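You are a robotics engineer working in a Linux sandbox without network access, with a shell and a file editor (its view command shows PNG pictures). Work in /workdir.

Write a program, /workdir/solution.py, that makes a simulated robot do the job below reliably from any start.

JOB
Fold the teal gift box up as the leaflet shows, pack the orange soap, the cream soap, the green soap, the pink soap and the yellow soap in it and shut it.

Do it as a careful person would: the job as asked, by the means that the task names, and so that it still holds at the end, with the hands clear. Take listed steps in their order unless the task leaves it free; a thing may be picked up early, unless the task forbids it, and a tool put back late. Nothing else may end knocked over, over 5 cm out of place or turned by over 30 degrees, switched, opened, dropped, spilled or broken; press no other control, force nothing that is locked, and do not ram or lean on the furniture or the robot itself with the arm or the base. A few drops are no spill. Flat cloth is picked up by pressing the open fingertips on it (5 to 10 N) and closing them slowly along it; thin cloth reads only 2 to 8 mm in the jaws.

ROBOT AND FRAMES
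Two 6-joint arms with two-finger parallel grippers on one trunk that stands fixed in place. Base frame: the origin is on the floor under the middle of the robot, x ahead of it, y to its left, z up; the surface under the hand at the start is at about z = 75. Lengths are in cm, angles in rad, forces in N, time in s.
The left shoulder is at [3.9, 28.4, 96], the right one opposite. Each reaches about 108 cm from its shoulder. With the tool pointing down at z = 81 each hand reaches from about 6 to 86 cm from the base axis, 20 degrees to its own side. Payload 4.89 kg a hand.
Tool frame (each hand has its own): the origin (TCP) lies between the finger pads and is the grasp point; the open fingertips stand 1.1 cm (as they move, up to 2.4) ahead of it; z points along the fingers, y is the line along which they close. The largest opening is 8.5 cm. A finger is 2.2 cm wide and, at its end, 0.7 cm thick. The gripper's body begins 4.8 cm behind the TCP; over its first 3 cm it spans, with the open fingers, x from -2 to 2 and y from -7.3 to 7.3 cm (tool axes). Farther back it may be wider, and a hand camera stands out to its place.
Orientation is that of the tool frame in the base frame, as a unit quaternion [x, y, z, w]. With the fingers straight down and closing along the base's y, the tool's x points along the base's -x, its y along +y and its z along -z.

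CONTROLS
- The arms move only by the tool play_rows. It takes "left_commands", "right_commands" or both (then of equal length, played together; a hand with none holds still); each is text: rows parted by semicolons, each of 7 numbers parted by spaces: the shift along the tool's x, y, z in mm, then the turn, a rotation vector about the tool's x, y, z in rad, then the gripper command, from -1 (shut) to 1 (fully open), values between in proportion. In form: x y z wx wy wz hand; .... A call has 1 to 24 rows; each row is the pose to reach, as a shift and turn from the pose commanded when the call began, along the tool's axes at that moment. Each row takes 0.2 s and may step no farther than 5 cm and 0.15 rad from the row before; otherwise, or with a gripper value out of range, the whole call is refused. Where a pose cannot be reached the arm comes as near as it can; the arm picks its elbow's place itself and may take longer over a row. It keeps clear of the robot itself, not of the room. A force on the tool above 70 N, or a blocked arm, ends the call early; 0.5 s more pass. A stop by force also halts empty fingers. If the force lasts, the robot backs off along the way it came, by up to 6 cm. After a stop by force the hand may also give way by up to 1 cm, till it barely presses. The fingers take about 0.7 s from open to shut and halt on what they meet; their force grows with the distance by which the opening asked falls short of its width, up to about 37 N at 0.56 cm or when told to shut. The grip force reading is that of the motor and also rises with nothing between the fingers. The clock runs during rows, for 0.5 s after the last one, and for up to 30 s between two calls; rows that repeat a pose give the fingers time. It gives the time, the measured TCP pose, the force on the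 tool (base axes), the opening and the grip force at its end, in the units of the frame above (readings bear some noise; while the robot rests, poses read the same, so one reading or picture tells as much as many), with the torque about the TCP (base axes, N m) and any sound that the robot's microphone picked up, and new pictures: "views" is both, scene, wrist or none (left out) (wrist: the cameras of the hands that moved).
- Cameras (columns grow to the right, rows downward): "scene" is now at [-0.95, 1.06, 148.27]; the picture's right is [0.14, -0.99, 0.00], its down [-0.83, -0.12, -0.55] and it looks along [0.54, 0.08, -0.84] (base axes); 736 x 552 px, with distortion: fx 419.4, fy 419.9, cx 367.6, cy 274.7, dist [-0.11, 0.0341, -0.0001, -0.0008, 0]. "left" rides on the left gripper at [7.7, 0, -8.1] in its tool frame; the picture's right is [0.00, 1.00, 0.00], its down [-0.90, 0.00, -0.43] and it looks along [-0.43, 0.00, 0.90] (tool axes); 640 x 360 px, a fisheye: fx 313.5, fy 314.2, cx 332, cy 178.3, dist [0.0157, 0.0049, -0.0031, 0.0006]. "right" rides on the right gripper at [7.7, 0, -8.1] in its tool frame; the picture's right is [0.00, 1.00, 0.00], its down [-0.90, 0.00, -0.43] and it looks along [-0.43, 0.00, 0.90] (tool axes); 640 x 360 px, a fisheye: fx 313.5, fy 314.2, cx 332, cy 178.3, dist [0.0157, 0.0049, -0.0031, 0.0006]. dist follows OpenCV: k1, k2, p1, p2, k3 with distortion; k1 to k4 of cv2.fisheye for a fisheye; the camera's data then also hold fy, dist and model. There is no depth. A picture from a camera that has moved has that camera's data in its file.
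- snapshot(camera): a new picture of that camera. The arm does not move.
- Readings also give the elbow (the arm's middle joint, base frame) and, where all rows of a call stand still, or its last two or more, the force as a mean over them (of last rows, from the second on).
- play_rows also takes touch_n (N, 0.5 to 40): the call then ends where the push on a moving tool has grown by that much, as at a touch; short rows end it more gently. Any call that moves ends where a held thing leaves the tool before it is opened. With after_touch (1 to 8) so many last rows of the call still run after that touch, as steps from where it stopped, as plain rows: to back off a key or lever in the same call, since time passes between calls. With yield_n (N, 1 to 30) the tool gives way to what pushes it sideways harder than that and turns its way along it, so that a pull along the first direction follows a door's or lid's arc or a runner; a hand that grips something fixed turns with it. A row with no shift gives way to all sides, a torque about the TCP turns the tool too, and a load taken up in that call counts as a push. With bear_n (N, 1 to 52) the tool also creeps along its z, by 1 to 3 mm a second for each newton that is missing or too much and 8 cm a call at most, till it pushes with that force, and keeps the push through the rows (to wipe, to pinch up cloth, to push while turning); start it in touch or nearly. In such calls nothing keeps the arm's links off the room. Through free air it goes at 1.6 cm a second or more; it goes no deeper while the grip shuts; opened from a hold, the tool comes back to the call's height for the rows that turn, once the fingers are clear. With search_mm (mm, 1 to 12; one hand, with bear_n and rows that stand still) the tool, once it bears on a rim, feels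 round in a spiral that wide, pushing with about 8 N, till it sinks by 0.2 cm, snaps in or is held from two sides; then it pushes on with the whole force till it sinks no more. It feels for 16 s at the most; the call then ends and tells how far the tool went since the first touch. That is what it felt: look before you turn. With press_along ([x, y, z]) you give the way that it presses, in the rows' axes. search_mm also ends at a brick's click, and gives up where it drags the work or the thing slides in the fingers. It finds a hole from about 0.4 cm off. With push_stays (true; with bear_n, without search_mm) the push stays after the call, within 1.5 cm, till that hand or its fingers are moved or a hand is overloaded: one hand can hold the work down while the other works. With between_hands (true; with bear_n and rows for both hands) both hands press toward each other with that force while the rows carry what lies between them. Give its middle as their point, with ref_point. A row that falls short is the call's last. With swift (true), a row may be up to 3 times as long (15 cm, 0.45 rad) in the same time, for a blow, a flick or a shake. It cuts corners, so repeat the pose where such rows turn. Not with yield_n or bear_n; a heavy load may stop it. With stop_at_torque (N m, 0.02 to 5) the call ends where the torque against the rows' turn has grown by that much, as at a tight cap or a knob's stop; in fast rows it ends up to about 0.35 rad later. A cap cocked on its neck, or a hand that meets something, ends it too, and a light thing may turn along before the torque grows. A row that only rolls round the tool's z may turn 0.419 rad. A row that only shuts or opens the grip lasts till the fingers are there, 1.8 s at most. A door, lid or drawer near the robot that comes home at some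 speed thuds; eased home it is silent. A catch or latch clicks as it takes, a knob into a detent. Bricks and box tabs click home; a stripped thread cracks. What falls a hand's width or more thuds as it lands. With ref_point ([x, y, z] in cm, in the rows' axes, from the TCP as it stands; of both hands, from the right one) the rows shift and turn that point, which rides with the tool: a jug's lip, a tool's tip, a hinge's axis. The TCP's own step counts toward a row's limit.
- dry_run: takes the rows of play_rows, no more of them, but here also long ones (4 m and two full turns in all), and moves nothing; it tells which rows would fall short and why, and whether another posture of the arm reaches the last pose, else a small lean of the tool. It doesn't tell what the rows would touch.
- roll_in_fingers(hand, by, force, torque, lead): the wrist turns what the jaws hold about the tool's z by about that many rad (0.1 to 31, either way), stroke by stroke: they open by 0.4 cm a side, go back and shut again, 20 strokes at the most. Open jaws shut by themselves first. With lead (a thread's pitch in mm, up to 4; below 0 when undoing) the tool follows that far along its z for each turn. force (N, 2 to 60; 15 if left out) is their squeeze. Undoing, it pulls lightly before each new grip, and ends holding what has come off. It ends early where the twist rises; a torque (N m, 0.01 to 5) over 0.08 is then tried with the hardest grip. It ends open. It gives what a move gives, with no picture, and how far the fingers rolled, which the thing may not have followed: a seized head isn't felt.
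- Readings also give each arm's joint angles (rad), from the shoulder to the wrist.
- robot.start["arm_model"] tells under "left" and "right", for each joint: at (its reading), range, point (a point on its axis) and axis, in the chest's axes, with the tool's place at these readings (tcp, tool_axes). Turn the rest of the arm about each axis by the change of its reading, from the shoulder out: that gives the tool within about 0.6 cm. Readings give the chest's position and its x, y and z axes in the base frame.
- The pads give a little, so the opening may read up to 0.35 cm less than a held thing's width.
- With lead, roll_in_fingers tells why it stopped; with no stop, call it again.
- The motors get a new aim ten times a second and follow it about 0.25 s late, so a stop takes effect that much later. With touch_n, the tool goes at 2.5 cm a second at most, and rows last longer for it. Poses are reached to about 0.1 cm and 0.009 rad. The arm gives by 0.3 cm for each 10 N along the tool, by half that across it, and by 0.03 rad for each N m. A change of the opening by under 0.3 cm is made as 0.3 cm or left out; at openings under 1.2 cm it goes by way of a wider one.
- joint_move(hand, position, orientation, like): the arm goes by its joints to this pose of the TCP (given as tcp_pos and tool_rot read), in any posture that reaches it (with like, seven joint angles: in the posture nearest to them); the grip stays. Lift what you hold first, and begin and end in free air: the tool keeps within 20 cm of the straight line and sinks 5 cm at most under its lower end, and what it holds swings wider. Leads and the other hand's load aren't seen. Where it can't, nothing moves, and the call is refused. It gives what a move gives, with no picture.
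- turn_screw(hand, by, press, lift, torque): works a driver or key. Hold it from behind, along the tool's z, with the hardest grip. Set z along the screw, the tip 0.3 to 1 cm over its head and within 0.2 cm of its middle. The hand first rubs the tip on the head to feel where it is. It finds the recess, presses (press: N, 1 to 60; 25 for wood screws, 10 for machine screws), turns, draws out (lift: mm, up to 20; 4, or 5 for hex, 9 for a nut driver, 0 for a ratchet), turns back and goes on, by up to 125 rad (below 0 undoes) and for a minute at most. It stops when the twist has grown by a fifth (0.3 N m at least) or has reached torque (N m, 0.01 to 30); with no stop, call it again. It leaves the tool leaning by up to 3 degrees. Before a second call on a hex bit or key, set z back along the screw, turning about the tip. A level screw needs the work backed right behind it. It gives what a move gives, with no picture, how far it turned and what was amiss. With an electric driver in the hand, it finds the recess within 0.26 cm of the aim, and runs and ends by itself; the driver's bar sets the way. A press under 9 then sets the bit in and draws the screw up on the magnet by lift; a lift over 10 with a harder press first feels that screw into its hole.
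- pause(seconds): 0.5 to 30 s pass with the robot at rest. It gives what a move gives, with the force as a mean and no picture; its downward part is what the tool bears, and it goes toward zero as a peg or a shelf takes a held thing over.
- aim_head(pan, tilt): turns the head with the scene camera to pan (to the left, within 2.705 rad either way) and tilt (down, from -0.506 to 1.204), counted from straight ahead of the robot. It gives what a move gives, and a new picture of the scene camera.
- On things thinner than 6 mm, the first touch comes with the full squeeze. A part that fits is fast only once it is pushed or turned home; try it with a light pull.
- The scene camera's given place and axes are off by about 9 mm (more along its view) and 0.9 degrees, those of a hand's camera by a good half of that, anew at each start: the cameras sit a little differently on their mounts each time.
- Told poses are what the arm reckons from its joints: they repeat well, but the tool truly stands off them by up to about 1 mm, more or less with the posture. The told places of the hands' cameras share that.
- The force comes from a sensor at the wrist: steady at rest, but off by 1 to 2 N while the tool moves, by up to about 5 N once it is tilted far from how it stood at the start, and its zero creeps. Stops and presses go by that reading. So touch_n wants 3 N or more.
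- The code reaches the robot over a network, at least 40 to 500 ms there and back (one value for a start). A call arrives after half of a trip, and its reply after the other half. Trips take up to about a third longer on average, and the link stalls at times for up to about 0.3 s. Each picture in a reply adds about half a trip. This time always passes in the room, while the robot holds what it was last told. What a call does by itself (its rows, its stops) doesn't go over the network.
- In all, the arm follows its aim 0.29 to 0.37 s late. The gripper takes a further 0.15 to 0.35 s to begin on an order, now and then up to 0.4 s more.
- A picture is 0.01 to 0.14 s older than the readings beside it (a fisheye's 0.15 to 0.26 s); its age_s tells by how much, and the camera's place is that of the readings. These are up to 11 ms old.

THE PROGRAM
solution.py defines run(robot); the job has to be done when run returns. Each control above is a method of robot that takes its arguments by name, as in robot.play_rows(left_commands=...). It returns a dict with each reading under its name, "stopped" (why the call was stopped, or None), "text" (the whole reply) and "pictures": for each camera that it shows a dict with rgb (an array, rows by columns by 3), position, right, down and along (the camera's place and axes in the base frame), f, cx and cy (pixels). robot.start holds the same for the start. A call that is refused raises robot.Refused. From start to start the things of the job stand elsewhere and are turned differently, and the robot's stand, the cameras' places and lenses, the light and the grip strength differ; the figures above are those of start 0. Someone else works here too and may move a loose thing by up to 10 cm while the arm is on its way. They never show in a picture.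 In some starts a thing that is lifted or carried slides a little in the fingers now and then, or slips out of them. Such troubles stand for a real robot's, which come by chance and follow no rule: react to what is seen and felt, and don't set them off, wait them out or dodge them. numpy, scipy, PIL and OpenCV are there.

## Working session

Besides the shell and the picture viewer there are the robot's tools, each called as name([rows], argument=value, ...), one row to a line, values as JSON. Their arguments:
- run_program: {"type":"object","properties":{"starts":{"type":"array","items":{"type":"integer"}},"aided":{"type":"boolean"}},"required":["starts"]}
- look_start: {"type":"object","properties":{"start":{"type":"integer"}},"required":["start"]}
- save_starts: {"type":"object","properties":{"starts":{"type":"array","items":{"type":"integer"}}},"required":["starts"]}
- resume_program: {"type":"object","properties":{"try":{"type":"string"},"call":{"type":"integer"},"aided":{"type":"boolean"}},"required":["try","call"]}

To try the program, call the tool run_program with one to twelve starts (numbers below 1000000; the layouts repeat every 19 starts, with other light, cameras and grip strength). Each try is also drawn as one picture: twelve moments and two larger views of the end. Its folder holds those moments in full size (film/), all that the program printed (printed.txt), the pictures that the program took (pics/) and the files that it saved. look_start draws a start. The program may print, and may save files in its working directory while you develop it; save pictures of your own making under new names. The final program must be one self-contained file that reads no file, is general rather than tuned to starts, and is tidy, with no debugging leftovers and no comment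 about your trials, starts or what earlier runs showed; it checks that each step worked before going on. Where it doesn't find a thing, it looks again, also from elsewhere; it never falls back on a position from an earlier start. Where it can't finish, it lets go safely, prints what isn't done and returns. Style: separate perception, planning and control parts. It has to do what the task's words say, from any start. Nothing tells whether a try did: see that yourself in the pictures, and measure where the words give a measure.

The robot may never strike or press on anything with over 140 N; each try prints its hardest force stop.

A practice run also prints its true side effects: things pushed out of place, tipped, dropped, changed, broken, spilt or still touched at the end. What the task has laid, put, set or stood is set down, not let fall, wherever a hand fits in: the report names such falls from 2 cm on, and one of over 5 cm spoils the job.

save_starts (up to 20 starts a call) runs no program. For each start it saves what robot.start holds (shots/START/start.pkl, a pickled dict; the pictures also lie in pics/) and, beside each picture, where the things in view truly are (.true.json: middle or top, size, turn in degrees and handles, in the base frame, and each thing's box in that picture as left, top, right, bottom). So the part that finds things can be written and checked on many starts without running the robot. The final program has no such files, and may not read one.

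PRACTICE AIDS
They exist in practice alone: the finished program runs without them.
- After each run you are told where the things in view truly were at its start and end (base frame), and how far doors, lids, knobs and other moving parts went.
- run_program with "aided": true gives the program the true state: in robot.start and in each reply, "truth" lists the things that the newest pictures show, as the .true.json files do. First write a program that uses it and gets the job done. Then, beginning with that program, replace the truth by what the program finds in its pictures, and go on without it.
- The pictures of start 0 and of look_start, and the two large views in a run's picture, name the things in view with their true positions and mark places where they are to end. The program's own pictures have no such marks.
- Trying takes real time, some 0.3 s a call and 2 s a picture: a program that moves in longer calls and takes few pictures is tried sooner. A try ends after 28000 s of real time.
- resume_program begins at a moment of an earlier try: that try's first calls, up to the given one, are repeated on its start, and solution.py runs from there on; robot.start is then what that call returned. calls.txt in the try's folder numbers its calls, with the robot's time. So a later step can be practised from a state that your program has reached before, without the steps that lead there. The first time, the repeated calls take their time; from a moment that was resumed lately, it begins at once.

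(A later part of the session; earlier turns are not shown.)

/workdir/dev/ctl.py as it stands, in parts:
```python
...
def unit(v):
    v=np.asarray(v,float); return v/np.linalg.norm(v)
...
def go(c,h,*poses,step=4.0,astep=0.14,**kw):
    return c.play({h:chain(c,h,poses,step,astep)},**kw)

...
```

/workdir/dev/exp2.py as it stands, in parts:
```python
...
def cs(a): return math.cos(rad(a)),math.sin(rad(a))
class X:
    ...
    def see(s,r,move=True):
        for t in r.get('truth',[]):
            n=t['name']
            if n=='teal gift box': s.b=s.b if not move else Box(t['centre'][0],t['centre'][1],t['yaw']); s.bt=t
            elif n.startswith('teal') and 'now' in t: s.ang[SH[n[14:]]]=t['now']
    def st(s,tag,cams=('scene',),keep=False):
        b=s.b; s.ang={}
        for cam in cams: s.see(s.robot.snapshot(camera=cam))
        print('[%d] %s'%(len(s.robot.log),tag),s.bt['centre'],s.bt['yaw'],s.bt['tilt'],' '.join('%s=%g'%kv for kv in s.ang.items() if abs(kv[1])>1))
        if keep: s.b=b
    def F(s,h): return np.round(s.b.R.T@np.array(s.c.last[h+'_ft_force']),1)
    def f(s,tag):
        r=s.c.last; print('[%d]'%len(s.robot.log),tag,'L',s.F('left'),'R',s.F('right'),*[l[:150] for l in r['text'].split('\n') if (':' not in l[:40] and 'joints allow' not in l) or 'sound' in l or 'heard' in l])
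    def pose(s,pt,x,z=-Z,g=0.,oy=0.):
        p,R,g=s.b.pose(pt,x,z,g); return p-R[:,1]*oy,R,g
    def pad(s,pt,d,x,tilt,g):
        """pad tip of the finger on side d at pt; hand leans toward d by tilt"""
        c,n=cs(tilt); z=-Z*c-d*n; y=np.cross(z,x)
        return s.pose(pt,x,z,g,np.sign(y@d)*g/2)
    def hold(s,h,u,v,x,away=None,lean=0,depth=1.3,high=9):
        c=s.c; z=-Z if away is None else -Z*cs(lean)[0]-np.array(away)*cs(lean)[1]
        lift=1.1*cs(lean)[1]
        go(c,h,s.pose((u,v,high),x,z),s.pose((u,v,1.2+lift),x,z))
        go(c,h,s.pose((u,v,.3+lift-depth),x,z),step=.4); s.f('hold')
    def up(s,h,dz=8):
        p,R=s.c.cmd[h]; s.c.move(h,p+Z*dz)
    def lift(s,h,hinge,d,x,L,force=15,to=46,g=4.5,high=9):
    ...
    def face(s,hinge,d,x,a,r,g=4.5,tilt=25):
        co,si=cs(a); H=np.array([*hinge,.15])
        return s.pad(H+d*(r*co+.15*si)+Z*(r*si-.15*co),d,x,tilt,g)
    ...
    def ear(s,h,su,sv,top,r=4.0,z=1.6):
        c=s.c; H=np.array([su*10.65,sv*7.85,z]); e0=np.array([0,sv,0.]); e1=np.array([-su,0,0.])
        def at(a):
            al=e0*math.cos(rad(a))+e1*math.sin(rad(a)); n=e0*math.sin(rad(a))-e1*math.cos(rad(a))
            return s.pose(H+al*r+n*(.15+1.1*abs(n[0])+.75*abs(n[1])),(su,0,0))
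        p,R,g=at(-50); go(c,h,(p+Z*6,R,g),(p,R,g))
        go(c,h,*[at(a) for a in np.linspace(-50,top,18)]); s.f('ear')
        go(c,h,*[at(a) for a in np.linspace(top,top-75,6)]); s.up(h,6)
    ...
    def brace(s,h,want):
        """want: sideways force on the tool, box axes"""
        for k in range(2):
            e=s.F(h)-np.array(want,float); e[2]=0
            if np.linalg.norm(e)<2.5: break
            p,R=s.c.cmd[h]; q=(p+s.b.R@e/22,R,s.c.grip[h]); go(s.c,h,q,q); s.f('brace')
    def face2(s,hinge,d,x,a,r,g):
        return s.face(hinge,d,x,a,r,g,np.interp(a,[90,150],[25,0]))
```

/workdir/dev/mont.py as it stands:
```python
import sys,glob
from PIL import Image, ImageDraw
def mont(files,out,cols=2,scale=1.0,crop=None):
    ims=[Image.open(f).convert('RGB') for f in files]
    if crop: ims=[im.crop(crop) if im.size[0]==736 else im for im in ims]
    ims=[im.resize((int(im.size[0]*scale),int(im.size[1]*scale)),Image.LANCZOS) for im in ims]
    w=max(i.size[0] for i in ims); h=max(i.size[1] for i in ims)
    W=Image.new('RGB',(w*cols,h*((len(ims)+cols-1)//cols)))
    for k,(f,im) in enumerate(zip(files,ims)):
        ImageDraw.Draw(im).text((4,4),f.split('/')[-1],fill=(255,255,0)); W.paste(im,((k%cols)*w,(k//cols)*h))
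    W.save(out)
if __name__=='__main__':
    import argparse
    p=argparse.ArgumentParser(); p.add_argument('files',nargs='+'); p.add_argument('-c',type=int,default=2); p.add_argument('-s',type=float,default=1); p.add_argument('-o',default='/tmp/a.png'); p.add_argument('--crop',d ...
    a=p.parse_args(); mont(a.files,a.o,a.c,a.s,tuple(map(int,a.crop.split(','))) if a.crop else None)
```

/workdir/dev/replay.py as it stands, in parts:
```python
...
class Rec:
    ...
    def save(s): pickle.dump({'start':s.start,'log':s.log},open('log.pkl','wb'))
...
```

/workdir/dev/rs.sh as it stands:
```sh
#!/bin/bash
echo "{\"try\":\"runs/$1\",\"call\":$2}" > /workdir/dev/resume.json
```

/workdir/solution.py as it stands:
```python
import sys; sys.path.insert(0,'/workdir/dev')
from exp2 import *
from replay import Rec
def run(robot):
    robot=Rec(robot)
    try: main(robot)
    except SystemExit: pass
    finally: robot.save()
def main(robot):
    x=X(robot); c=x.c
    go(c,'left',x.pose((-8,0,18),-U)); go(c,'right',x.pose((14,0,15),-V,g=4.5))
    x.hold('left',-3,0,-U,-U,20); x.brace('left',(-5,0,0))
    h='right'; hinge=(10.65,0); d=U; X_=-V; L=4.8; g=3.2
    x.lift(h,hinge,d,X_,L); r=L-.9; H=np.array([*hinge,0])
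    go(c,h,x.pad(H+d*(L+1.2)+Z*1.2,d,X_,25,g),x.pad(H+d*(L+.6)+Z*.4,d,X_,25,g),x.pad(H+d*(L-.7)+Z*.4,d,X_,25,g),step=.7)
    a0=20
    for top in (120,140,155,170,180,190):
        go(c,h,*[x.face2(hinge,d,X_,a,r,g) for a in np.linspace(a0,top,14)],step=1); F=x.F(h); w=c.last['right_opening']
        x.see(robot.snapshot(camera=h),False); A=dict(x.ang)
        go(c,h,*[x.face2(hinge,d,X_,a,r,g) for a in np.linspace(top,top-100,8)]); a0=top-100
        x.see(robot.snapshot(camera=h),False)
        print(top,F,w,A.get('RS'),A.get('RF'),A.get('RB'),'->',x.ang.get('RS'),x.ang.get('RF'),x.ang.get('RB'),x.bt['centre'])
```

run_program(starts=[4,7,1], aided=true)

```text
start 4: the program ran to its end; ended at 63 s after 35 calls; force stops 0; side effects: soap box is still touched; picture: runs/026_start4/film.png
truly, at the start (base frame, cm): teal gift box middle [47.3, 5.0, 75.1], turned -92.0 degrees; orange soap middle [43.2, -36.1, 76.8], turned 4.0 degrees; teal gift box inside top [47.4, 4.9, 75.3], turned -92.0 degrees; cream soap middle [53.1, -32.0, 76.8], turned -3.0 degrees; green soap middle [43.1, -28.1, 76.8], turned -1.0 degrees; pink soap middle [53.0, -24.0, 76.8], turned 6.0 degrees; yellow soap middle [43.0, -20.1, 76.8], turned 2.0 degrees; clothes peg jaw middle [63.3, -57.9, 86.0], turned to -0.0 degrees (shut 0.0, open 18.0); clothes peg middle [59.9, -57.9, 86.0], turned -92.0 degrees; clothes peg jaw middle [58.9, -57.9, 86.0], turned to -0.0 degrees (shut 0.0, open 18.0); clothes peg middle [64.4, -57.9, 86.0], turned -91.0 degrees; clothes peg jaw middle [67.2, -57.8, 86.0], turned to -0.0 degrees (shut 0.0, open 18.0); clothes peg middle [56.1, -57.9, 86.0], turned -89.0 degrees; clothes peg middle [68.2, -57.7, 86.0], turned -89.0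 degrees; clothes peg jaw middle [55.0, -57.9, 86.0], turned to -0.0 degrees (shut 0.0, open 18.0); clothes peg middle [59.3, -66.5, 86.0], turned -93.0 degrees
truly, at the end (base frame, cm): teal gift box middle [47.2, 4.9, 75.1], turned -92.0 degrees; orange soap middle [43.2, -36.1, 76.8], turned 4.0 degrees; teal gift box inside top [47.4, 4.9, 75.3], turned -92.0 degrees; cream soap middle [53.1, -32.0, 76.8], turned -3.0 degrees; green soap middle [43.1, -28.1, 76.8], turned -1.0 degrees; pink soap middle [53.0, -24.0, 76.8], turned 6.0 degrees; yellow soap middle [43.0, -20.1, 76.8], turned 2.0 degrees; teal gift box right side middle [46.8, -5.6, 77.6], turned to 93.2 degrees (shut 90.0, open 0.0); teal gift box left side middle [47.8, 18.0, 75.2], turned to 0.0 degrees (shut 90.0, open 0.0); teal gift box right back ear middle [56.5, -7.8, 77.6], turned to -41.7 degrees (shut 90.0, open 0.0); teal gift box right front ear middle [36.7, -7.1, 77.7], turned to -41.7 degrees (shut 90.0, open 0.0); teal gift box front wall middle [36.7, 5.4, 75.1], turned to -0.0 degrees (shut 90.0, open 0.0); teal gift box back wall middle [57.8, 4.5, 75.1], turned to 0.0 degrees (shut 90.0, open 0.0); teal gift box wall top middle [33.9, 5.5, 75.2], turned to -0.0 degrees (shut 90.0, open 0.0); teal gift box left back ear middle [58.3, 17.5, 75.2], turned to 0.0 degrees (shut 90.0, open 0.0); teal gift box left front ear middle [37.1, 18.4, 75.2], turned to -0.0 degrees (shut 90.0, open 0.0)
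truly, parts that move: clothes peg jaw turns from 0 (shut) to 18 (open) degrees: -0 at the start, -0 to -0 on the way, -0 at the end; clothes peg jaw turns from 0 (shut) to 18 (open) degrees: -0 at the start, -0 to -0 on the way, -0 at the end; clothes peg jaw turns from 0 (shut) to 18 (open) degrees: -0 at the start, -0 to -0 on the way, -0 at the end; clothes peg jaw turns from 0 (shut) to 18 (open) degrees: -0 at the start, -0 to -0 on the way, -0 at the end; teal gift box left side turns from 90 (shut) to 0 (open) degrees: 0 at the start, 0 to 0 on the way, 0 at the end; teal gift box right side turns from 90 (shut) to 0 (open) degrees: 0 at the start, 0 to 162.1 on the way, 93.2 at the end; teal gift box right back ear turns from 90 (shut) to 0 (open) degrees: 0 at the start, -78.9 to 0 on the way, -41.7 at the end; teal gift box right front ear turns from 90 (shut) to 0 (open) degrees: -0 at the start, -78.9 to -0 on the way, -41.7 at the end
[4] hold L [-1.3 -7.5 33.9] R [-0.4 -0.1  0.2]
[5] brace L [-6.6  1.7 32.1] R [-0.1 -0.   0.4]
[7] push 4.52 4.68 L [-6.7  1.8 32. ] R [12.  -0.4 -0.2]
[8] more L [-7.1  1.5 32.1] R [15.4  1.5  0. ]
[9] lifted L [-7.1  1.9 31.8] R [14.  -0.2  5. ]
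120 [4.1 0.9 0.1] 3.28 115.5 -0.0 0.0 -> 58.9 -0.0 0.0 [47.3, 4.9, 75.1]
140 [ 3.8 -0.5  3.4] 3.28 135.0 -1.2 -1.2 -> 69.8 -1.4 -1.4 [47.3, 4.9, 75.1]
155 [ 9.9 -3.1 12.2] 3.4 143.7 -18.2 -18.2 -> 77.0 -7.3 -7.3 [47.3, 4.9, 75.1]
170 [11.3 -4.1 24.3] 3.44 152.3 -44.8 -44.8 -> 84.2 -33.0 -33.0 [47.2, 4.9, 75.1]
180 [ 6.5 -5.5 26.7] 3.4 161.4 -78.9 -78.9 -> 89.7 -38.8 -38.8 [47.2, 4.9, 75.1]
190 [10.4 -6.8 39.6] 3.52 162.1 -78.9 -78.9 -> 93.2 -41.7 -41.7 [47.2, 4.9, 75.1]

start 7: the program ran to its end; ended at 64 s after 34 calls; force stops 0; side effects: soap box is still touched; picture: runs/026_start7/film.png
truly, at the start (base frame, cm): teal gift box middle [48.8, 6.1, 75.1], turned -81.0 degrees; orange soap middle [43.3, -37.9, 76.8], turned -21.0 degrees; teal gift box inside top [48.9, 6.1, 75.3], turned -81.0 degrees; cream soap middle [54.0, -38.2, 76.8], turned -28.0 degrees; green soap middle [46.5, -30.5, 76.8], turned -26.0 degrees; pink soap middle [57.2, -30.9, 76.8], turned -19.0 degrees; yellow soap middle [49.6, -23.2, 76.8], turned -23.0 degrees; clothes peg middle [54.4, -57.9, 86.0], turned -91.0 degrees; clothes peg jaw middle [53.3, -57.9, 86.0], turned to -0.0 degrees (shut 0.0, open 18.0); clothes peg jaw middle [57.2, -57.8, 86.0], turned to -0.0 degrees (shut 0.0, open 18.0); clothes peg middle [58.2, -57.8, 86.0], turned -89.0 degrees; clothes peg middle [49.9, -57.9, 86.0], turned -92.0 degrees; clothes peg jaw middle [48.9, -57.9, 86.0], turned to -0.0 degrees (shut 0.0, open 18.0); clothes peg middle [46.1, -57.9, 86.0], turned -89.0 degrees; clothes peg jaw middle [45.0, -57.9, 86.0], turned to -0.0 degrees (shut 0.0, open 18.0); clothes peg middle [55.8, -66.9, 86.0], turned -81.0 degrees
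truly, at the end (base frame, cm): teal gift box middle [48.8, 6.0, 75.1], turned -81.0 degrees; orange soap middle [43.3, -37.9, 76.8], turned -21.0 degrees; teal gift box inside top [48.9, 6.0, 75.3], turned -81.0 degrees; cream soap middle [54.0, -38.2, 76.8], turned -28.0 degrees; green soap middle [46.5, -30.5, 76.8], turned -26.0 degrees; pink soap middle [57.2, -30.9, 76.8], turned -19.0 degrees; yellow soap middle [49.6, -23.2, 76.8], turned -23.0 degrees; teal gift box right side middle [50.4, -4.4, 77.6], turned to 93.6 degrees (shut 90.0, open 0.0); teal gift box left side middle [46.8, 18.9, 75.2], turned to 0.0 degrees (shut 90.0, open 0.0); teal gift box right back ear middle [60.3, -4.7, 77.7], turned to -41.9 degrees (shut 90.0, open 0.0); teal gift box right front ear middle [40.8, -7.8, 77.7], turned to -41.9 degrees (shut 90.0, open 0.0); teal gift box front wall middle [38.3, 4.4, 75.1], turned to -0.0 degrees (shut 90.0, open 0.0); teal gift box back wall middle [59.2, 7.6, 75.1], turned to 0.0 degrees (shut 90.0, open 0.0); teal gift box wall top middle [35.6, 4.0, 75.2], turned to -0.0 degrees (shut 90.0, open 0.0); teal gift box left back ear middle [57.2, 20.5, 75.2], turned to 0.0 degrees (shut 90.0, open 0.0); teal gift box left front ear middle [36.2, 17.3, 75.2], turned to -0.0 degrees (shut 90.0, open 0.0)
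truly, parts that move: clothes peg jaw turns from 0 (shut) to 18 (open) degrees: -0 at the start, -0 to -0 on the way, -0 at the end; clothes peg jaw turns from 0 (shut) to 18 (open) degrees: -0 at the start, -0 to -0 on the way, -0 at the end; clothes peg jaw turns from 0 (shut) to 18 (open) degrees: -0 at the start, -0 to -0 on the way, -0 at the end; clothes peg jaw turns from 0 (shut) to 18 (open) degrees: -0 at the start, -0 to -0 on the way, -0 at the end; teal gift box left side turns from 90 (shut) to 0 (open) degrees: 0 at the start, 0 to 0 on the way, 0 at the end; teal gift box left back ear turns from 90 (shut) to 0 (open) degrees: 0 at the start, 0 to 0 on the way, 0 at the end; teal gift box left front ear turns from 90 (shut) to 0 (open) degrees: -0 at the start, -0 to -0 on the way, -0 at the end; teal gift box front wall turns from 90 (shut) to 0 (open) degrees: -0 at the start, -0 to -0 on the way, -0 at the end
[4] hold L [-1.6 -7.7 36.1] R [ 0.4 -0.2  0.5]
[5] brace L [-6.6  0.6 35.6] R [0.2 0.2 0.3]
[7] push 4.52 4.72 L [-7.5  0.4 35.3] R [17.4 -1.4  0.2]
[8] lifted L [-7.6  0.8 35.1] R [12.5 -1.   4.7]
120 [ 3.  -0.7  1.7] 3.23 116.8 -0.0 0.0 -> 59.9 -0.0 0.0 [48.8, 6.0, 75.1]
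140 [ 6.6 -0.8  2.7] 3.33 135.9 -2.4 -2.4 -> 70.5 -1.1 -1.1 [48.8, 6.0, 75.1]
155 [ 9.5 -3.5 12.5] 3.37 144.1 -19.3 -19.3 -> 77.8 -8.0 -8.0 [48.8, 6.0, 75.1]
170 [11.3 -5.  23.5] 3.4 154.0 -51.0 -51.0 -> 85.1 -33.7 -33.7 [48.8, 6.0, 75.1]
180 [ 5.5 -5.9 25.4] 3.37 161.4 -78.9 -78.9 -> 90.4 -38.9 -38.9 [48.8, 6.0, 75.1]
190 [10.8 -9.5 41.1] 3.46 162.2 -78.8 -78.8 -> 93.6 -41.9 -41.9 [48.8, 6.0, 75.1]

start 1: the program ran to its end; ended at 61 s after 34 calls; force stops 0; side effects: soap box is still touched; picture: runs/026_start1/film.png
truly, at the start (base frame, cm): teal gift box middle [53.2, 6.0, 75.1], turned -110.0 degrees; orange soap middle [53.0, -18.6, 76.8], turned -99.0 degrees; teal gift box inside top [53.4, 6.0, 75.3], turned -110.0 degrees; cream soap middle [54.8, -29.2, 76.8], turned -106.0 degrees; green soap middle [60.8, -20.3, 76.8], turned -104.0 degrees; pink soap middle [62.6, -30.9, 76.8], turned -97.0 degrees; yellow soap middle [68.6, -22.0, 76.8], turned -101.0 degrees; clothes peg jaw middle [58.9, -52.9, 86.0], turned to -0.0 degrees (shut 0.0, open 18.0); clothes peg middle [56.1, -52.9, 86.0], turned -89.0 degrees; clothes peg middle [59.9, -52.9, 86.0], turned -92.0 degrees; clothes peg jaw middle [55.0, -52.9, 86.0], turned to -0.0 degrees (shut 0.0, open 18.0); clothes peg jaw middle [63.3, -52.9, 86.0], turned to -0.0 degrees (shut 0.0, open 18.0); clothes peg middle [64.4, -52.9, 86.0], turned -91.0 degrees; clothes peg jaw middle [67.2, -52.8, 86.0], turned to -0.0 degrees (shut 0.0, open 18.0); clothes peg middle [68.2, -52.7, 86.0], turned -89.0 degrees; clothes peg jaw middle [58.2, -61.5, 86.0], turned to -0.0 degrees (shut 0.0, open 18.0)
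truly, at the end (base frame, cm): teal gift box middle [53.2, 6.0, 75.1], turned -110.0 degrees; orange soap middle [53.0, -18.6, 76.8], turned -99.0 degrees; teal gift box inside top [53.4, 5.9, 75.3], turned -110.0 degrees; cream soap middle [54.8, -29.2, 76.8], turned -106.0 degrees; green soap middle [60.8, -20.3, 76.8], turned -104.0 degrees; pink soap middle [62.6, -30.9, 76.8], turned -97.0 degrees; yellow soap middle [68.6, -22.0, 76.8], turned -101.0 degrees; teal gift box right side middle [49.7, -3.9, 77.6], turned to 92.5 degrees (shut 90.0, open 0.0); teal gift box left side middle [57.7, 18.3, 75.2], turned to 0.0 degrees (shut 90.0, open 0.0); teal gift box right back ear middle [58.3, -8.9, 77.6], turned to -41.3 degrees (shut 90.0, open 0.0); teal gift box right front ear middle [39.6, -2.3, 77.6], turned to -41.3 degrees (shut 90.0, open 0.0); teal gift box front wall middle [43.3, 9.6, 75.1], turned to -0.0 degrees (shut 90.0, open 0.0); teal gift box back wall middle [63.2, 2.4, 75.2], turned to 0.0 degrees (shut 90.0, open 0.0); teal gift box wall top middle [40.7, 10.5, 75.2], turned to -0.0 degrees (shut 90.0, open 0.0); teal gift box left back ear middle [67.5, 14.7, 75.2], turned to 0.0 degrees (shut 90.0, open 0.0); teal gift box left front ear middle [47.5, 21.9, 75.2], turned to -0.0 degrees (shut 90.0, open 0.0)
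truly, parts that move: clothes peg jaw turns from 0 (shut) to 18 (open) degrees: -0 at the start, -0 to -0 on the way, -0 at the end; clothes peg jaw turns from 0 (shut) to 18 (open) degrees: -0 at the start, -0 to -0 on the way, -0 at the end; clothes peg jaw turns from 0 (shut) to 18 (open) degrees: -0 at the start, -0 to -0 on the way, -0 at the end; clothes peg jaw turns from 0 (shut) to 18 (open) degrees: -0 at the start, -0 to -0 on the way, -0 at the end; clothes peg jaw turns from 0 (shut) to 18 (open) degrees: -0 at the start, -0 to -0 on the way, -0 at the end; teal gift box left side turns from 90 (shut) to 0 (open) degrees: 0 at the start, 0 to 0 on the way, 0 at the end; teal gift box right side turns from 90 (shut) to 0 (open) degrees: 0 at the start, 0 to 162 on the way, 92.5 at the end; teal gift box right back ear turns from 90 (shut) to 0 (open) degrees: 0 at the start, -78.9 to 0 on the way, -41.3 at the end
[4] hold L [ 1.8 -8.3 30.3] R [ 0.9 -0.6  0. ]
[5] brace L [-4.7  0.2 28. ] R [ 1.2 -0.9 -0.2]
[7] push 4.52 4.63 L [-5.   0.2 27.8] R [13.4 -0.9  1.5]
[8] lifted L [-5.5  0.4 27.8] R [11.9 -0.5  2.6]
120 [ 4.4 -0.5  0.5] 3.28 114.5 0.0 0.0 -> 57.8 0.0 0.0 [53.2, 6.0, 75.1]
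140 [5.  0.5 2.5] 3.28 134.5 -0.4 -0.4 -> 69.0 -0.8 -0.8 [53.2, 6.0, 75.1]
155 [10.7 -0.1 11.9] 3.36 143.1 -16.7 -16.7 -> 76.1 -6.5 -6.5 [53.2, 6.0, 75.1]
170 [13.5 -3.8 24.1] 3.4 151.4 -41.2 -41.1 -> 83.1 -31.9 -31.9 [53.2, 6.0, 75.1]
180 [ 9.5 -3.7 23.9] 3.36 161.2 -78.8 -78.8 -> 88.7 -38.2 -38.2 [53.2, 6.0, 75.1]
190 [ 9.8 -4.5 39.6] 3.4 162.0 -78.9 -78.9 -> 92.5 -41.3 -41.3 [53.2, 6.0, 75.1]
```

```bash
cd /workdir; python - <<'E'
s=open('solution.py').read()
s=s.replace("for top in (120,140,155,170,180,190):","for top,dwell in ((140,0),(140,0),(140,0),(140,0),(140,5),(140,30),(140,30),(140,0)):")
s=s.replace("        x.see(robot.snapshot(camera=h),False); A=","        if dwell: robot.pause(seconds=dwell)\n        x.see(robot.snapshot(camera=h),False); A=").replace("print(top,F","print(top,dwell,F")
s+="    robot.pause(seconds=30); x.st('later',[h])\n"
open('solution.py','w').write(s)
E
dev/rs.sh 026_start4 10
```

```text
(no output)
```

resume_program(try="runs/026_start4", call=10, aided=true)

```text
start 4: the program ran to its end; ended at 173 s after 38 calls; force stops 0; side effects: soap box is still touched; picture: runs/027_start4/film.png
truly, at the start (base frame, cm): teal gift box middle [47.3, 5.0, 75.1], turned -92.0 degrees; orange soap middle [43.2, -36.1, 76.8], turned 4.0 degrees; teal gift box inside top [47.4, 4.9, 75.3], turned -92.0 degrees; cream soap middle [53.1, -32.0, 76.8], turned -3.0 degrees; green soap middle [43.1, -28.1, 76.8], turned -1.0 degrees; pink soap middle [53.0, -24.0, 76.8], turned 6.0 degrees; yellow soap middle [43.0, -20.1, 76.8], turned 2.0 degrees; clothes peg jaw middle [63.3, -57.9, 86.0], turned to -0.0 degrees (shut 0.0, open 18.0); clothes peg middle [59.9, -57.9, 86.0], turned -92.0 degrees;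 clothes peg jaw middle [58.9, -57.9, 86.0], turned to -0.0 degrees (shut 0.0, open 18.0); clothes peg middle [64.4, -57.9, 86.0], turned -91.0 degrees; clothes peg jaw middle [67.2, -57.8, 86.0], turned to -0.0 degrees (shut 0.0, open 18.0); clothes peg middle [56.1, -57.9, 86.0], turned -89.0 degrees; clothes peg middle [68.2, -57.7, 86.0], turned -89.0 degrees; clothes peg jaw middle [55.0, -57.9, 86.0], turned to -0.0 degrees (shut 0.0, open 18.0); clothes peg middle [59.3, -66.5, 86.0], turned -93.0 degrees
truly, at the end (base frame, cm): teal gift box middle [47.2, 4.9, 75.1], turned -93.0 degrees; orange soap middle [43.2, -36.1, 76.8], turned 4.0 degrees; teal gift box inside top [47.4, 4.8, 75.3], turned -93.0 degrees; cream soap middle [53.1, -32.0, 76.8], turned -3.0 degrees; green soap middle [43.1, -28.1, 76.8], turned -1.0 degrees; pink soap middle [53.0, -24.0, 76.8], turned 6.0 degrees; yellow soap middle [43.0, -20.1, 76.8], turned 2.0 degrees; teal gift box right side middle [46.7, -6.2, 77.5], turned to 81.0 degrees (shut 90.0, open 0.0); teal gift box left side middle [47.8, 17.9, 75.1], turned to 0.0 degrees (shut 90.0, open 0.0); teal gift box right back ear middle [57.2, -6.7, 77.5], turned to -1.1 degrees (shut 90.0, open 0.0); teal gift box right front ear middle [36.0, -5.7, 77.5], turned to -1.1 degrees (shut 90.0, open 0.0); teal gift box front wall middle [36.7, 5.3, 75.1], turned to -0.0 degrees (shut 90.0, open 0.0); teal gift box back wall middle [57.8, 4.4, 75.1], turned to 0.0 degrees (shut 90.0, open 0.0); teal gift box wall top middle [33.9, 5.5, 75.2], turned to -0.0 degrees (shut 90.0, open 0.0); teal gift box left back ear middle [58.3, 17.4, 75.2], turned to 0.0 degrees (shut 90.0, open 0.0); teal gift box left front ear middle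 [37.1, 18.4, 75.2], turned to -0.0 degrees (shut 90.0, open 0.0)
truly, parts that move: clothes peg jaw turns from 0 (shut) to 18 (open) degrees: -0 at the start, -0 to -0 on the way, -0 at the end; clothes peg jaw turns from 0 (shut) to 18 (open) degrees: -0 at the start, -0 to -0 on the way, -0 at the end; clothes peg jaw turns from 0 (shut) to 18 (open) degrees: -0 at the start, -0 to -0 on the way, -0 at the end; clothes peg jaw turns from 0 (shut) to 18 (open) degrees: -0 at the start, -0 to -0 on the way, -0 at the end; teal gift box left side turns from 90 (shut) to 0 (open) degrees: 0 at the start, 0 to 0 on the way, 0 at the end; teal gift box right side turns from 90 (shut) to 0 (open) degrees: 0 at the start, 0 to 136 on the way, 81 at the end; teal gift box right back ear turns from 90 (shut) to 0 (open) degrees: 0 at the start, -3.1 to 0 on the way, -1.1 at the end; teal gift box right front ear turns from 90 (shut) to 0 (open) degrees: -0 at the start, -3.1 to -0 on the way, -1.1 at the end
==== resumed after call 10
140 0 [ 4.6 -0.2  2.8] 3.28 135.0 -1.0 -0.9 -> 69.7 -1.4 -1.4 [47.3, 4.9, 75.1]
140 0 [ 3.4 -1.2  2.1] 3.28 135.0 -1.4 -1.4 -> 73.9 -1.4 -1.4 [47.3, 4.9, 75.1]
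140 0 [ 3.5 -1.1  2.5] 3.28 135.0 -1.4 -1.4 -> 76.1 -1.4 -1.4 [47.3, 4.9, 75.1]
140 0 [ 4.2 -2.2  2.7] 3.28 135.5 -2.1 -2.1 -> 77.7 -1.2 -1.3 [47.2, 4.9, 75.1]
140 5 [ 4.7 -1.8  3.2] 3.28 135.7 -2.5 -2.5 -> 80.4 -1.2 -1.2 [47.2, 4.9, 75.1]
140 30 [3.5 0.4 3.7] 3.28 136.0 -3.1 -3.1 -> 80.8 -1.1 -1.2 [47.2, 4.9, 75.1]
140 30 [ 4.2 -0.8  2.1] 3.28 135.8 -2.8 -2.8 -> 80.9 -1.1 -1.2 [47.2, 4.9, 75.1]
140 0 [ 4.1 -0.4  3. ] 3.28 136.0 -2.9 -2.9 -> 81.0 -1.1 -1.1 [47.2, 4.9, 75.1]
[48] later [47.2, 4.9, 75.1] -93.0 0 RS=81 RB=-1.1 RF=-1.1
```

```bash
cd /workdir; cat >> dev/exp2.py <<'E'
    def wedge(s,h,hinge,d,x,L,g,z=.4):
        H=np.array([*hinge,0])
        go(s.c,h,s.pad(H+d*(L+1.2)+Z*1.2,d,x,25,g),s.pad(H+d*(L+.6)+Z*z,d,x,25,g),s.pad(H+d*(L-.7)+Z*z,d,x,25,g),step=.7)
    def fold2(s,h,hinge,d,x,L,top,dwell=14,g=3.2):
        c=s.c; s.lift(h,hinge,d,x,L); r=L-.9; s.wedge(h,hinge,d,x,L,g)
        go(c,h,*[s.face2(hinge,d,x,a,r,g) for a in np.linspace(20,top,14)],step=1); s.f('folded')
        s.robot.pause(seconds=dwell)
        go(c,h,*[s.face2(hinge,d,x,a,r,g) for a in np.linspace(top,70,8)])
E
cat > solution.py <<'E'
import sys; sys.path.insert(0,'/workdir/dev')
from exp2 import *
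from replay import Rec
def run(robot):
    robot=Rec(robot)
    try: main(robot)
    except SystemExit: pass
    finally: robot.save()
def main(robot):
    x=X(robot); c=x.c
    go(c,'left',x.pose((-14,0,15),-V,g=4.5)); go(c,'right',x.pose((8,0,15),U))
    x.hold('right',3,0,U,U,20); x.brace('right',(5,0,0))
    x.fold2('left',(-10.65,0),-U,-V,4.8,153); x.up('left'); x.st('LS',['left'],True)
    x.up('right'); go(c,'right',x.pose((15,0,12),-V,g=4.5))
    x.hold('left',-3,0,-U,-U,20); x.brace('left',(-5,0,0))
    x.fold2('right',(10.65,0),U,-V,4.8,153); x.up('right'); x.st('RS',['right'],True)
    go(c,'right',x.pose((15,-5,10),U))
    x.ear('right',1,-1,152); x.ear('right',1,1,152); x.st('ears',['right'],True)
    x.up('left'); go(c,'left',x.pose((-15,0,12),-U))
    x.hold('right',3,0,U,U,20)
    x.ear('left',-1,-1,152); x.ear('left',-1,1,152); x.st('ears',['left','scene'])
    x.up('right'); go(c,'right',x.pose((6,-12,14),U,g=4.5))
    aw=unit((-1,1,0)); x.hold('left',-3,3,aw,aw,20); x.brace('left',(0,5,0))
    h='right'; H=(0,-8.15); d=-V; g=3.2
    x.lift(h,(0,-13.25),d,U,4.9,force=14,to=60,high=12); x.st('FW1',['right'],True)
    x.wedge(h,H,d,U,10,g,.5)
    go(c,h,*[x.face(H,d,U,a,8.3,g) for a in np.linspace(10,85,12)],step=1.2); x.f('up'); x.st('FW2',['right'],True)
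    go(c,h,*[x.face(H,d,U,a,8.3,g) for a in np.linspace(85,20,8)],x.face(H,d,U,20,13,g)); x.st('FW3',['right'],True)
    def back(v,z,lean): # inner back corner of shut fingers
        p,R,g=x.pad(np.array([0,v,z]),d,U,lean,0.); return p+x.b.R@(d*cs(lean)[0]-Z*cs(lean)[1])*.72,R,g
    def inner(v,z,g,lean=0): return x.pad(np.array([0,v,z]),V,U,-lean,g)
    go(c,h,*[back(-20,4,25)]*4,back(-17,2,25),step=1)
    go(c,h,*[back(-8.15-7.6*cs(a)[0]-.15,.15+7.6*cs(a)[1],25) for a in np.linspace(20,88,10)],step=1.2); x.f('up'); x.st('FW2',['right'],True)
    def over(a,r): return -8.0+r*cs(a)[1]-.3*cs(a)[0],5.0+r*cs(a)[0]+.3*cs(a)[1]
    go(c,h,*[back(*over(a,np.interp(a,[0,50],[2.9,4.0])),np.interp(a,[0,75],[25,11])) for a in np.linspace(10,75,8)]); x.f('over'); x.st('FW3',['right'],True)
    rows=[]
    for w in np.linspace(.6,4.8,8): rows+=[inner(*over(75,3.5),w,11)]*2
    go(c,h,*rows); x.f('open'); x.st('FW4',['right'],True)
    for a in (90,105,120,135,150,165,180):
        v=-7.5+3.3*cs(a)[1]-.15*cs(a)[0]; z=4.95+3.3*cs(a)[0]+.15*cs(a)[1]; w=v+8.3+np.interp(a,[90,135,180],[.4,0,-.3]); ln=np.interp(a,[90,150],[11,0])
        go(c,h,*[inner(v,z,w,ln)]*4); x.f('roll %d w %.2f'%(a,c.last['right_opening'])); x.st('',['right'],True)
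        if x.F(h)[2]>30: raise SystemExit
    go(c,h,*[inner(-6.5,1.8,3.)]*4); x.up(h,8); x.st('end',['right','scene'])
E
rm dev/resume.json
```

```text
(no output)
```

run_program(starts=[4], aided=true)

```text
start 4: the program ran to its end; ended at 202 s after 95 calls; force stops 0; side effects: soap box is still touched; picture: runs/028_start4/film.png
truly, at the start (base frame, cm): teal gift box middle [47.3, 5.0, 75.1], turned -92.0 degrees; orange soap middle [43.2, -36.1, 76.8], turned 4.0 degrees; teal gift box inside top [47.4, 4.9, 75.3], turned -92.0 degrees; cream soap middle [53.1, -32.0, 76.8], turned -3.0 degrees; green soap middle [43.1, -28.1, 76.8], turned -1.0 degrees; pink soap middle [53.0, -24.0, 76.8], turned 6.0 degrees; yellow soap middle [43.0, -20.1, 76.8], turned 2.0 degrees; clothes peg jaw middle [63.3, -57.9, 86.0], turned to -0.0 degrees (shut 0.0, open 18.0); clothes peg middle [59.9, -57.9, 86.0], turned -92.0 degrees; clothes peg jaw middle [58.9, -57.9, 86.0], turned to -0.0 degrees (shut 0.0, open 18.0); clothes peg middle [64.4, -57.9, 86.0], turned -91.0 degrees; clothes peg jaw middle [67.2, -57.8, 86.0], turned to -0.0 degrees (shut 0.0, open 18.0); clothes peg middle [56.1, -57.9, 86.0], turned -89.0 degrees; clothes peg middle [68.2, -57.7, 86.0], turned -89.0 degrees; clothes peg jaw middle [55.0, -57.9, 86.0], turned to -0.0 degrees (shut 0.0, open 18.0); clothes peg middle [59.3, -66.5, 86.0], turned -93.0 degrees
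truly, at the end (base frame, cm): teal gift box middle [47.0, 1.7, 75.1], turned -107.0 degrees; orange soap middle [43.2, -36.1, 76.8], turned 4.0 degrees; teal gift box inside top [47.1, 1.6, 75.3], turned -107.0 degrees; cream soap middle [53.1, -32.0, 76.8], turned -3.0 degrees; green soap middle [43.1, -28.1, 76.8], turned -1.0 degrees; pink soap middle [53.0, -24.0, 76.8], turned 6.0 degrees; yellow soap middle [43.0, -20.1, 76.8], turned 2.0 degrees; teal gift box inner wall middle [38.3, 4.3, 81.1], turned to 32.3 degrees (shut 90.0, open 0.0); teal gift box left side middle [50.2, 12.0, 77.6], turned to 85.5 degrees (shut 90.0, open 0.0); teal gift box back wall middle [57.1, -1.5, 75.2], turned to 0.0 degrees (shut 90.0, open 0.0); teal gift box wall top middle [36.5, 4.9, 79.3], turned to 56.4 degrees (shut 90.0, open 0.0); teal gift box front wall middle [37.7, 4.5, 77.1], turned to 52.2 degrees (shut 90.0, open 0.0); teal gift box left back ear middle [60.3, 9.4, 77.5], turned to -10.9 degrees (shut 90.0, open 0.0); teal gift box right front ear middle [36.9, -3.5, 77.7], turned to 84.8 degrees (shut 90.0, open 0.0); teal gift box left front ear middle [41.5, 11.7, 77.8], turned to 83.9 degrees (shut 90.0, open 0.0); teal gift box right back ear middle [52.7, -8.7, 77.7], turned to 74.8 degrees (shut 90.0, open 0.0)
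truly, parts that move: clothes peg jaw turns from 0 (shut) to 18 (open) degrees: -0 at the start, -0 to -0 on the way, -0 at the end; clothes peg jaw turns from 0 (shut) to 18 (open) degrees: -0 at the start, -0 to -0 on the way, -0 at the end; clothes peg jaw turns from 0 (shut) to 18 (open) degrees: -0 at the start, -0 to -0 on the way, -0 at the end; clothes peg jaw turns from 0 (shut) to 18 (open) degrees: -0 at the start, -0 to -0 on the way, -0 at the end; teal gift box left side turns from 90 (shut) to 0 (open) degrees: 0 at the start, 0 to 144.8 on the way, 85.5 at the end; teal gift box right side turns from 90 (shut) to 0 (open) degrees: 0 at the start, 0 to 145.1 on the way, 82.9 at the end; teal gift box left back ear turns from 90 (shut) to 0 (open) degrees: 0 at the start, -24.3 to 0 on the way, -10.9 at the end; teal gift box left front ear turns from 90 (shut) to 0 (open) degrees: -0 at the start, -24.3 to 111.9 on the way, 83.9 at the end
-10.9 LF=-10.9 RS=82.9 RF=77.9
[44] hold L [0.  0.  0.1] R [ 3.  -7.1 31.5]
[46] ear L [  1.8 -12.5   4.2] R [ 1.2  8.  27.1]
[50] ear L [-8.1  7.9  1.6] R [ 11.6 -10.   33.4]
[54] ears [47.0, 1.6, 75.1] -107.0 0 LB=-10.9 LS=86.5 RS=82.9 RB=74.8 RF=77.5 LF=49.5
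[58] hold L [ -1.7 -10.1  33.2] R [-0.5  0.2 -0.2]
[59] brace L [ 2.7  7.8 28. ] R [-0.5 -0.1 -0.5]
[60] brace L [-2.8  2.9 29.4] R [-0.4 -0.  -0.1]
[62] push 4.52 4.72 L [-2.1  5.9 27.7] R [  2.2 -17.4   0.3]
[63] lifted L [-2.5  6.9 27.4] R [  4.6 -12.5   9.5]
[65] FW1 [47.1, 1.6, 75.1] -107.0 0 IW=4.3 WT=17.2 LS=86.5 LB=-10.9 LF=49.5 RF=77.5 RB=74.8
[67] up L [-1.9  5.3 28.3] R [-1.4 -3.3  1.9]
[68] FW2 [47.0, 1.6, 75.1] -107.0 0 IW=10.2 WT=31.9 FW=65.8 LS=66.6 LB=-10.9 RF=83.9 LF=78.3 RB=74.8
[70] FW3 [47.0, 1.6, 75.1] -107.0 0 IW=3 WT=14.6 LS=69.6 LB=-10.9 FW=23.2 RB=74.8 LF=49.5 RF=77.9
[72] up L [-1.8  4.3 29. ] R [-1.4 -2.6  0. ]
[73] FW2 [47.0, 1.6, 75.1] -107.0 0 IW=7 WT=25.1 FW=75.7 LS=66.7 RF=86.1 LB=-10.9 LF=83.1 RB=74.8
[74] over L [-1.5  4.6 28.3] R [ 0.6 -3.2  5.4]
[75] FW3 [47.0, 1.6, 75.1] -107.0 0 IW=15.2 WT=48.8 FW=94.7 LS=77 RF=120.6 LF=111.9 LB=-10.9 RB=74.8
[76] open L [-1.8  4.3 28.6] R [ 0.  -1.5  5.1]
[77] FW4 [47.0, 1.7, 75.1] -107.0 0 WT=53.2 IW=14.1 FW=93.5 LS=78.9 RF=109.4 LF=109.7 LB=-10.9 RB=74.8
[78] roll 90 w 4.64 L [-2.   4.3 28.4] R [ 1.7 -0.  10.6]
[79]  [47.0, 1.7, 75.1] -107.0 0 WT=60.5 IW=20.5 FW=92.5 LS=82.5 RF=111.5 LF=110.9 LB=-10.9 RB=74.8
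[80] roll 105 w 4.48 L [-2.   4.1 28.6] R [1.1 0.9 9.7]
[81]  [47.0, 1.7, 75.1] -107.0 0 WT=72.1 IW=23.4 FW=91.1 LS=87.5 RF=107.2 LF=104.9 LB=-10.9 RB=74.8
[82] roll 120 w 3.92 L [-1.8  4.3 28.5] R [-0.1 -0.8  4.9]
[83]  [47.0, 1.7, 75.1] -107.0 0 WT=93.3 IW=20.8 FW=90.6 LS=89.7 RF=91.7 LF=91.3 LB=-10.9 RB=74.8
[84] roll 135 w 3.40 L [-1.9  4.3 28.1] R [ 0.7 -5.6  9.4]
[85]  [47.0, 1.7, 75.1] -107.0 0 WT=98.3 IW=25.6 FW=90.5 LS=90.2 RF=90.7 LF=90 LB=-10.9 RB=74.8
[86] roll 150 w 2.64 L [-1.8  4.1 28.5] R [ 0.1 -4.7  5.3]
[87]  [47.0, 1.7, 75.1] -107.0 0 WT=97.4 IW=47.2 FW=90.5 LS=90.1 RF=90 LF=90 LB=-10.9 RB=74.8
[88] roll 165 w 2.08 L [-2.   4.2 28.5] R [-0.4 -4.2  8.9]
[89]  [47.0, 1.7, 75.1] -107.0 0 WT=97.3 IW=59.3 FW=90.2 RF=89.8 LS=90.1 LF=89.8 LB=-10.9 RB=74.8
[90] roll 180 w 1.92 L [-2.   4.1 28.5] R [-0.  -0.5 12.6]
[91]  [47.0, 1.7, 75.1] -107.0 0 WT=96.2 IW=63.1 FW=88.7 RF=89.5 LS=90.1 LF=89.5 LB=-10.9 RB=74.8
[95] end [47.0, 1.7, 75.1] -107.0 0 IW=32.3 LS=85.5 WT=56.4 FW=52.2 LB=-10.9 RF=84.8 LF=83.9 RB=74.8
```

```bash
cd /workdir; head -24 runs/028_start4/printed.txt; python dev/mont.py $(ls runs/028_start4/pics/*_right.png | tail -5 | sed -n '1p;3p;4p;5p') -c 2 -s 1.1; sed -n 40,50p runs/028_start4/calls.txt | cut -c1-200
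```

```text
[4] hold L [0.4 0.3 0.8] R [ 2.5 -6.3 29.5]
[5] brace L [0.5 0.2 0.5] R [ 4.3  0.6 28.5]
[7] push 4.52 4.72 L [-14.8  -1.    0.6] R [ 4.6  0.8 28.5]
[8] lifted L [-10.9  -0.3   3.3] R [ 4.9  0.5 28.4]
[11] folded L [-8.9 -1.8 10.5] R [ 4.4  0.9 27.9]
[15] LS [47.3, 5.0, 75.1] -92.0 0 LS=86.3 LB=-10.9 LF=-10.9
[19] hold L [-1.4 -7.5 33.8] R [-0.3 -0.2 -0.1]
[20] brace L [-3.4  1.3 32.2] R [-0.4 -0.1 -0.3]
[22] push 4.48 4.64 L [-4.1  1.4 32.3] R [13.3 -0.3  0.7]
[23] lifted L [-4.6  1.1 32.3] R [11.8 -1.   3.5]
[26] folded L [-3.9  1.5 31.6] R [ 8.  -1.2  9.8]
[30] RS [47.2, 5.0, 75.1] -92.0 0 LS=86.3 RS=86.5 LB=-10.9 LF=-10.9 RB=-11.3 RF=-11.3
[33] ear L [-3.5  1.  32.2] R [-1.  -0.9 -0.3]
[37] ear L [-3.9  0.8 32. ] R [-0.3  0.5  0.1]
[40] ears [47.1, 4.9, 75.1] -92.0 0 LS=86.3 RB=75.1 LB=-10.9 LF=-10.9 RS=82.9 RF=77.9
[44] hold L [0.  0.  0.1] R [ 3.  -7.1 31.5]
[46] ear L [  1.8 -12.5   4.2] R [ 1.2  8.  27.1]
[50] ear L [-8.1  7.9  1.6] R [ 11.6 -10.   33.4]
[54] ears [47.0, 1.6, 75.1] -107.0 0 LB=-10.9 LS=86.5 RS=82.9 RB=74.8 RF=77.5 LF=49.5
[58] hold L [ -1.7 -10.1  33.2] R [-0.5  0.2 -0.2]
[59] brace L [ 2.7  7.8 28. ] R [-0.5 -0.1 -0.5]
[60] brace L [-2.8  2.9 29.4] R [-0.4 -0.  -0.1]
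[62] push 4.52 4.72 L [-2.1  5.9 27.7] R [  2.2 -17.4   0.3]
[63] lifted L [-2.5  6.9 27.4] R [  4.6 -12.5   9.5]
40 114.1 s snapshot
41 115.4 s play_rows
42 116.9 s play_rows
43 118.7 s play_rows
44 120.6 s play_rows
45 122.4 s play_rows
46 126.8 s play_rows
47 128.7 s play_rows
48 129.9 s play_rows
49 132.2 s play_rows
50 136.6 s play_rows
```

View /tmp/a.png

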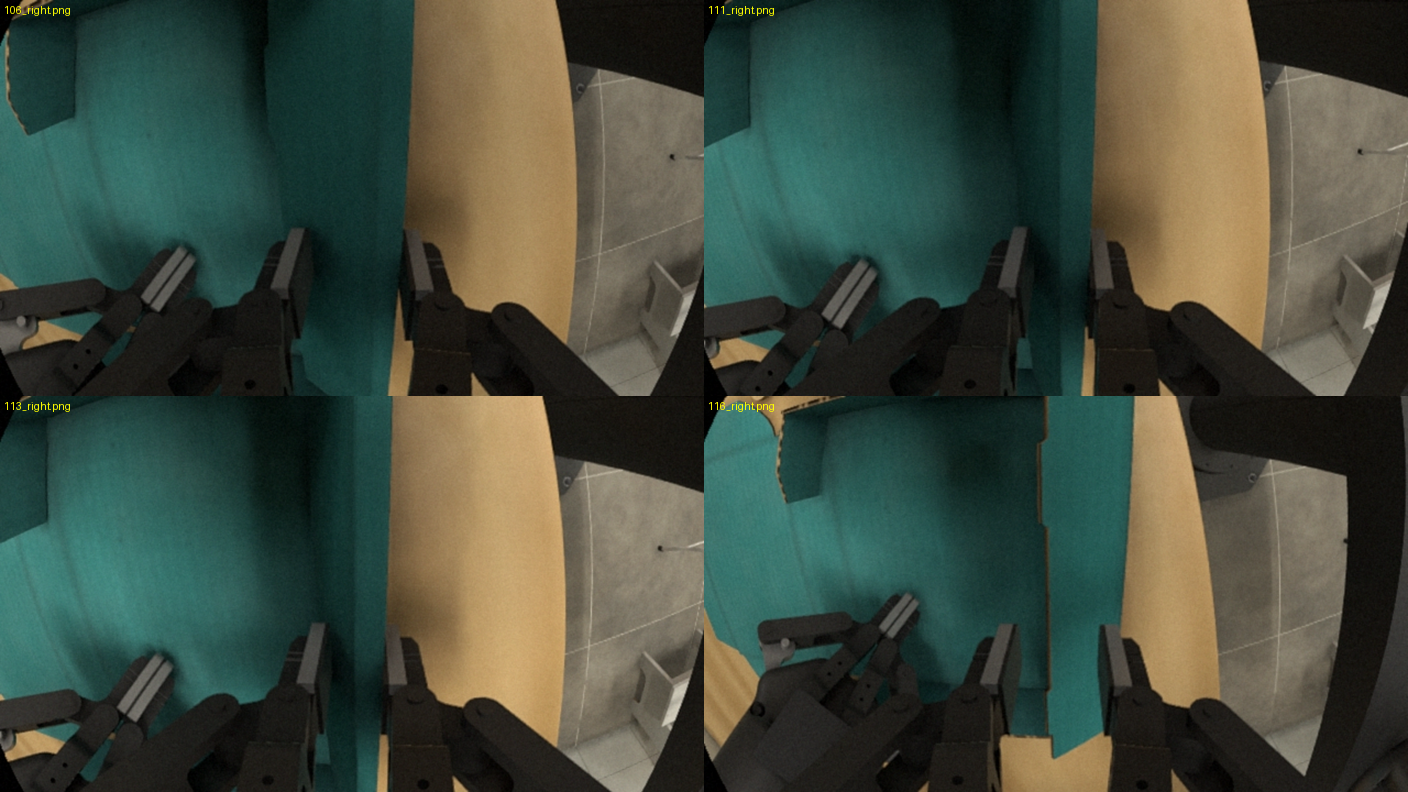

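```bash
cd /workdir; cp solution.py dev/seq3.py; python - <<'E'
s=open('solution.py').read()
i=s.index("    x.ear('left',-1,-1,152)")
s=s[:i]+'''    su=-1;sv=-1;r=4.;z=1.6;h='left'
    H=np.array([su*10.65,sv*7.85,z]); e0=np.array([0,sv,0.]); e1=np.array([-su,0,0.])
    def at(a):
        al=e0*math.cos(rad(a))+e1*math.sin(rad(a)); n=e0*math.sin(rad(a))-e1*math.cos(rad(a))
        return x.pose(H+al*r+n*(.15+1.1*abs(n[0])+.75*abs(n[1])),(su,0,0))
    p,R,g=at(-50); go(c,h,(p+Z*6,R,g),(p,R,g))
    for a in range(-15,100,12):
        go(c,h,at(a-6),at(a)); x.see(robot.snapshot(camera=h),False); print(a,x.F(h),x.ang.get('LS'),x.ang.get('LF'),x.ang.get('FW'),x.bt['centre'],x.bt['yaw'])
'''
open('solution.py','w').write(s)
E
dev/rs.sh 028_start4 44
```

```text
(no output)
```

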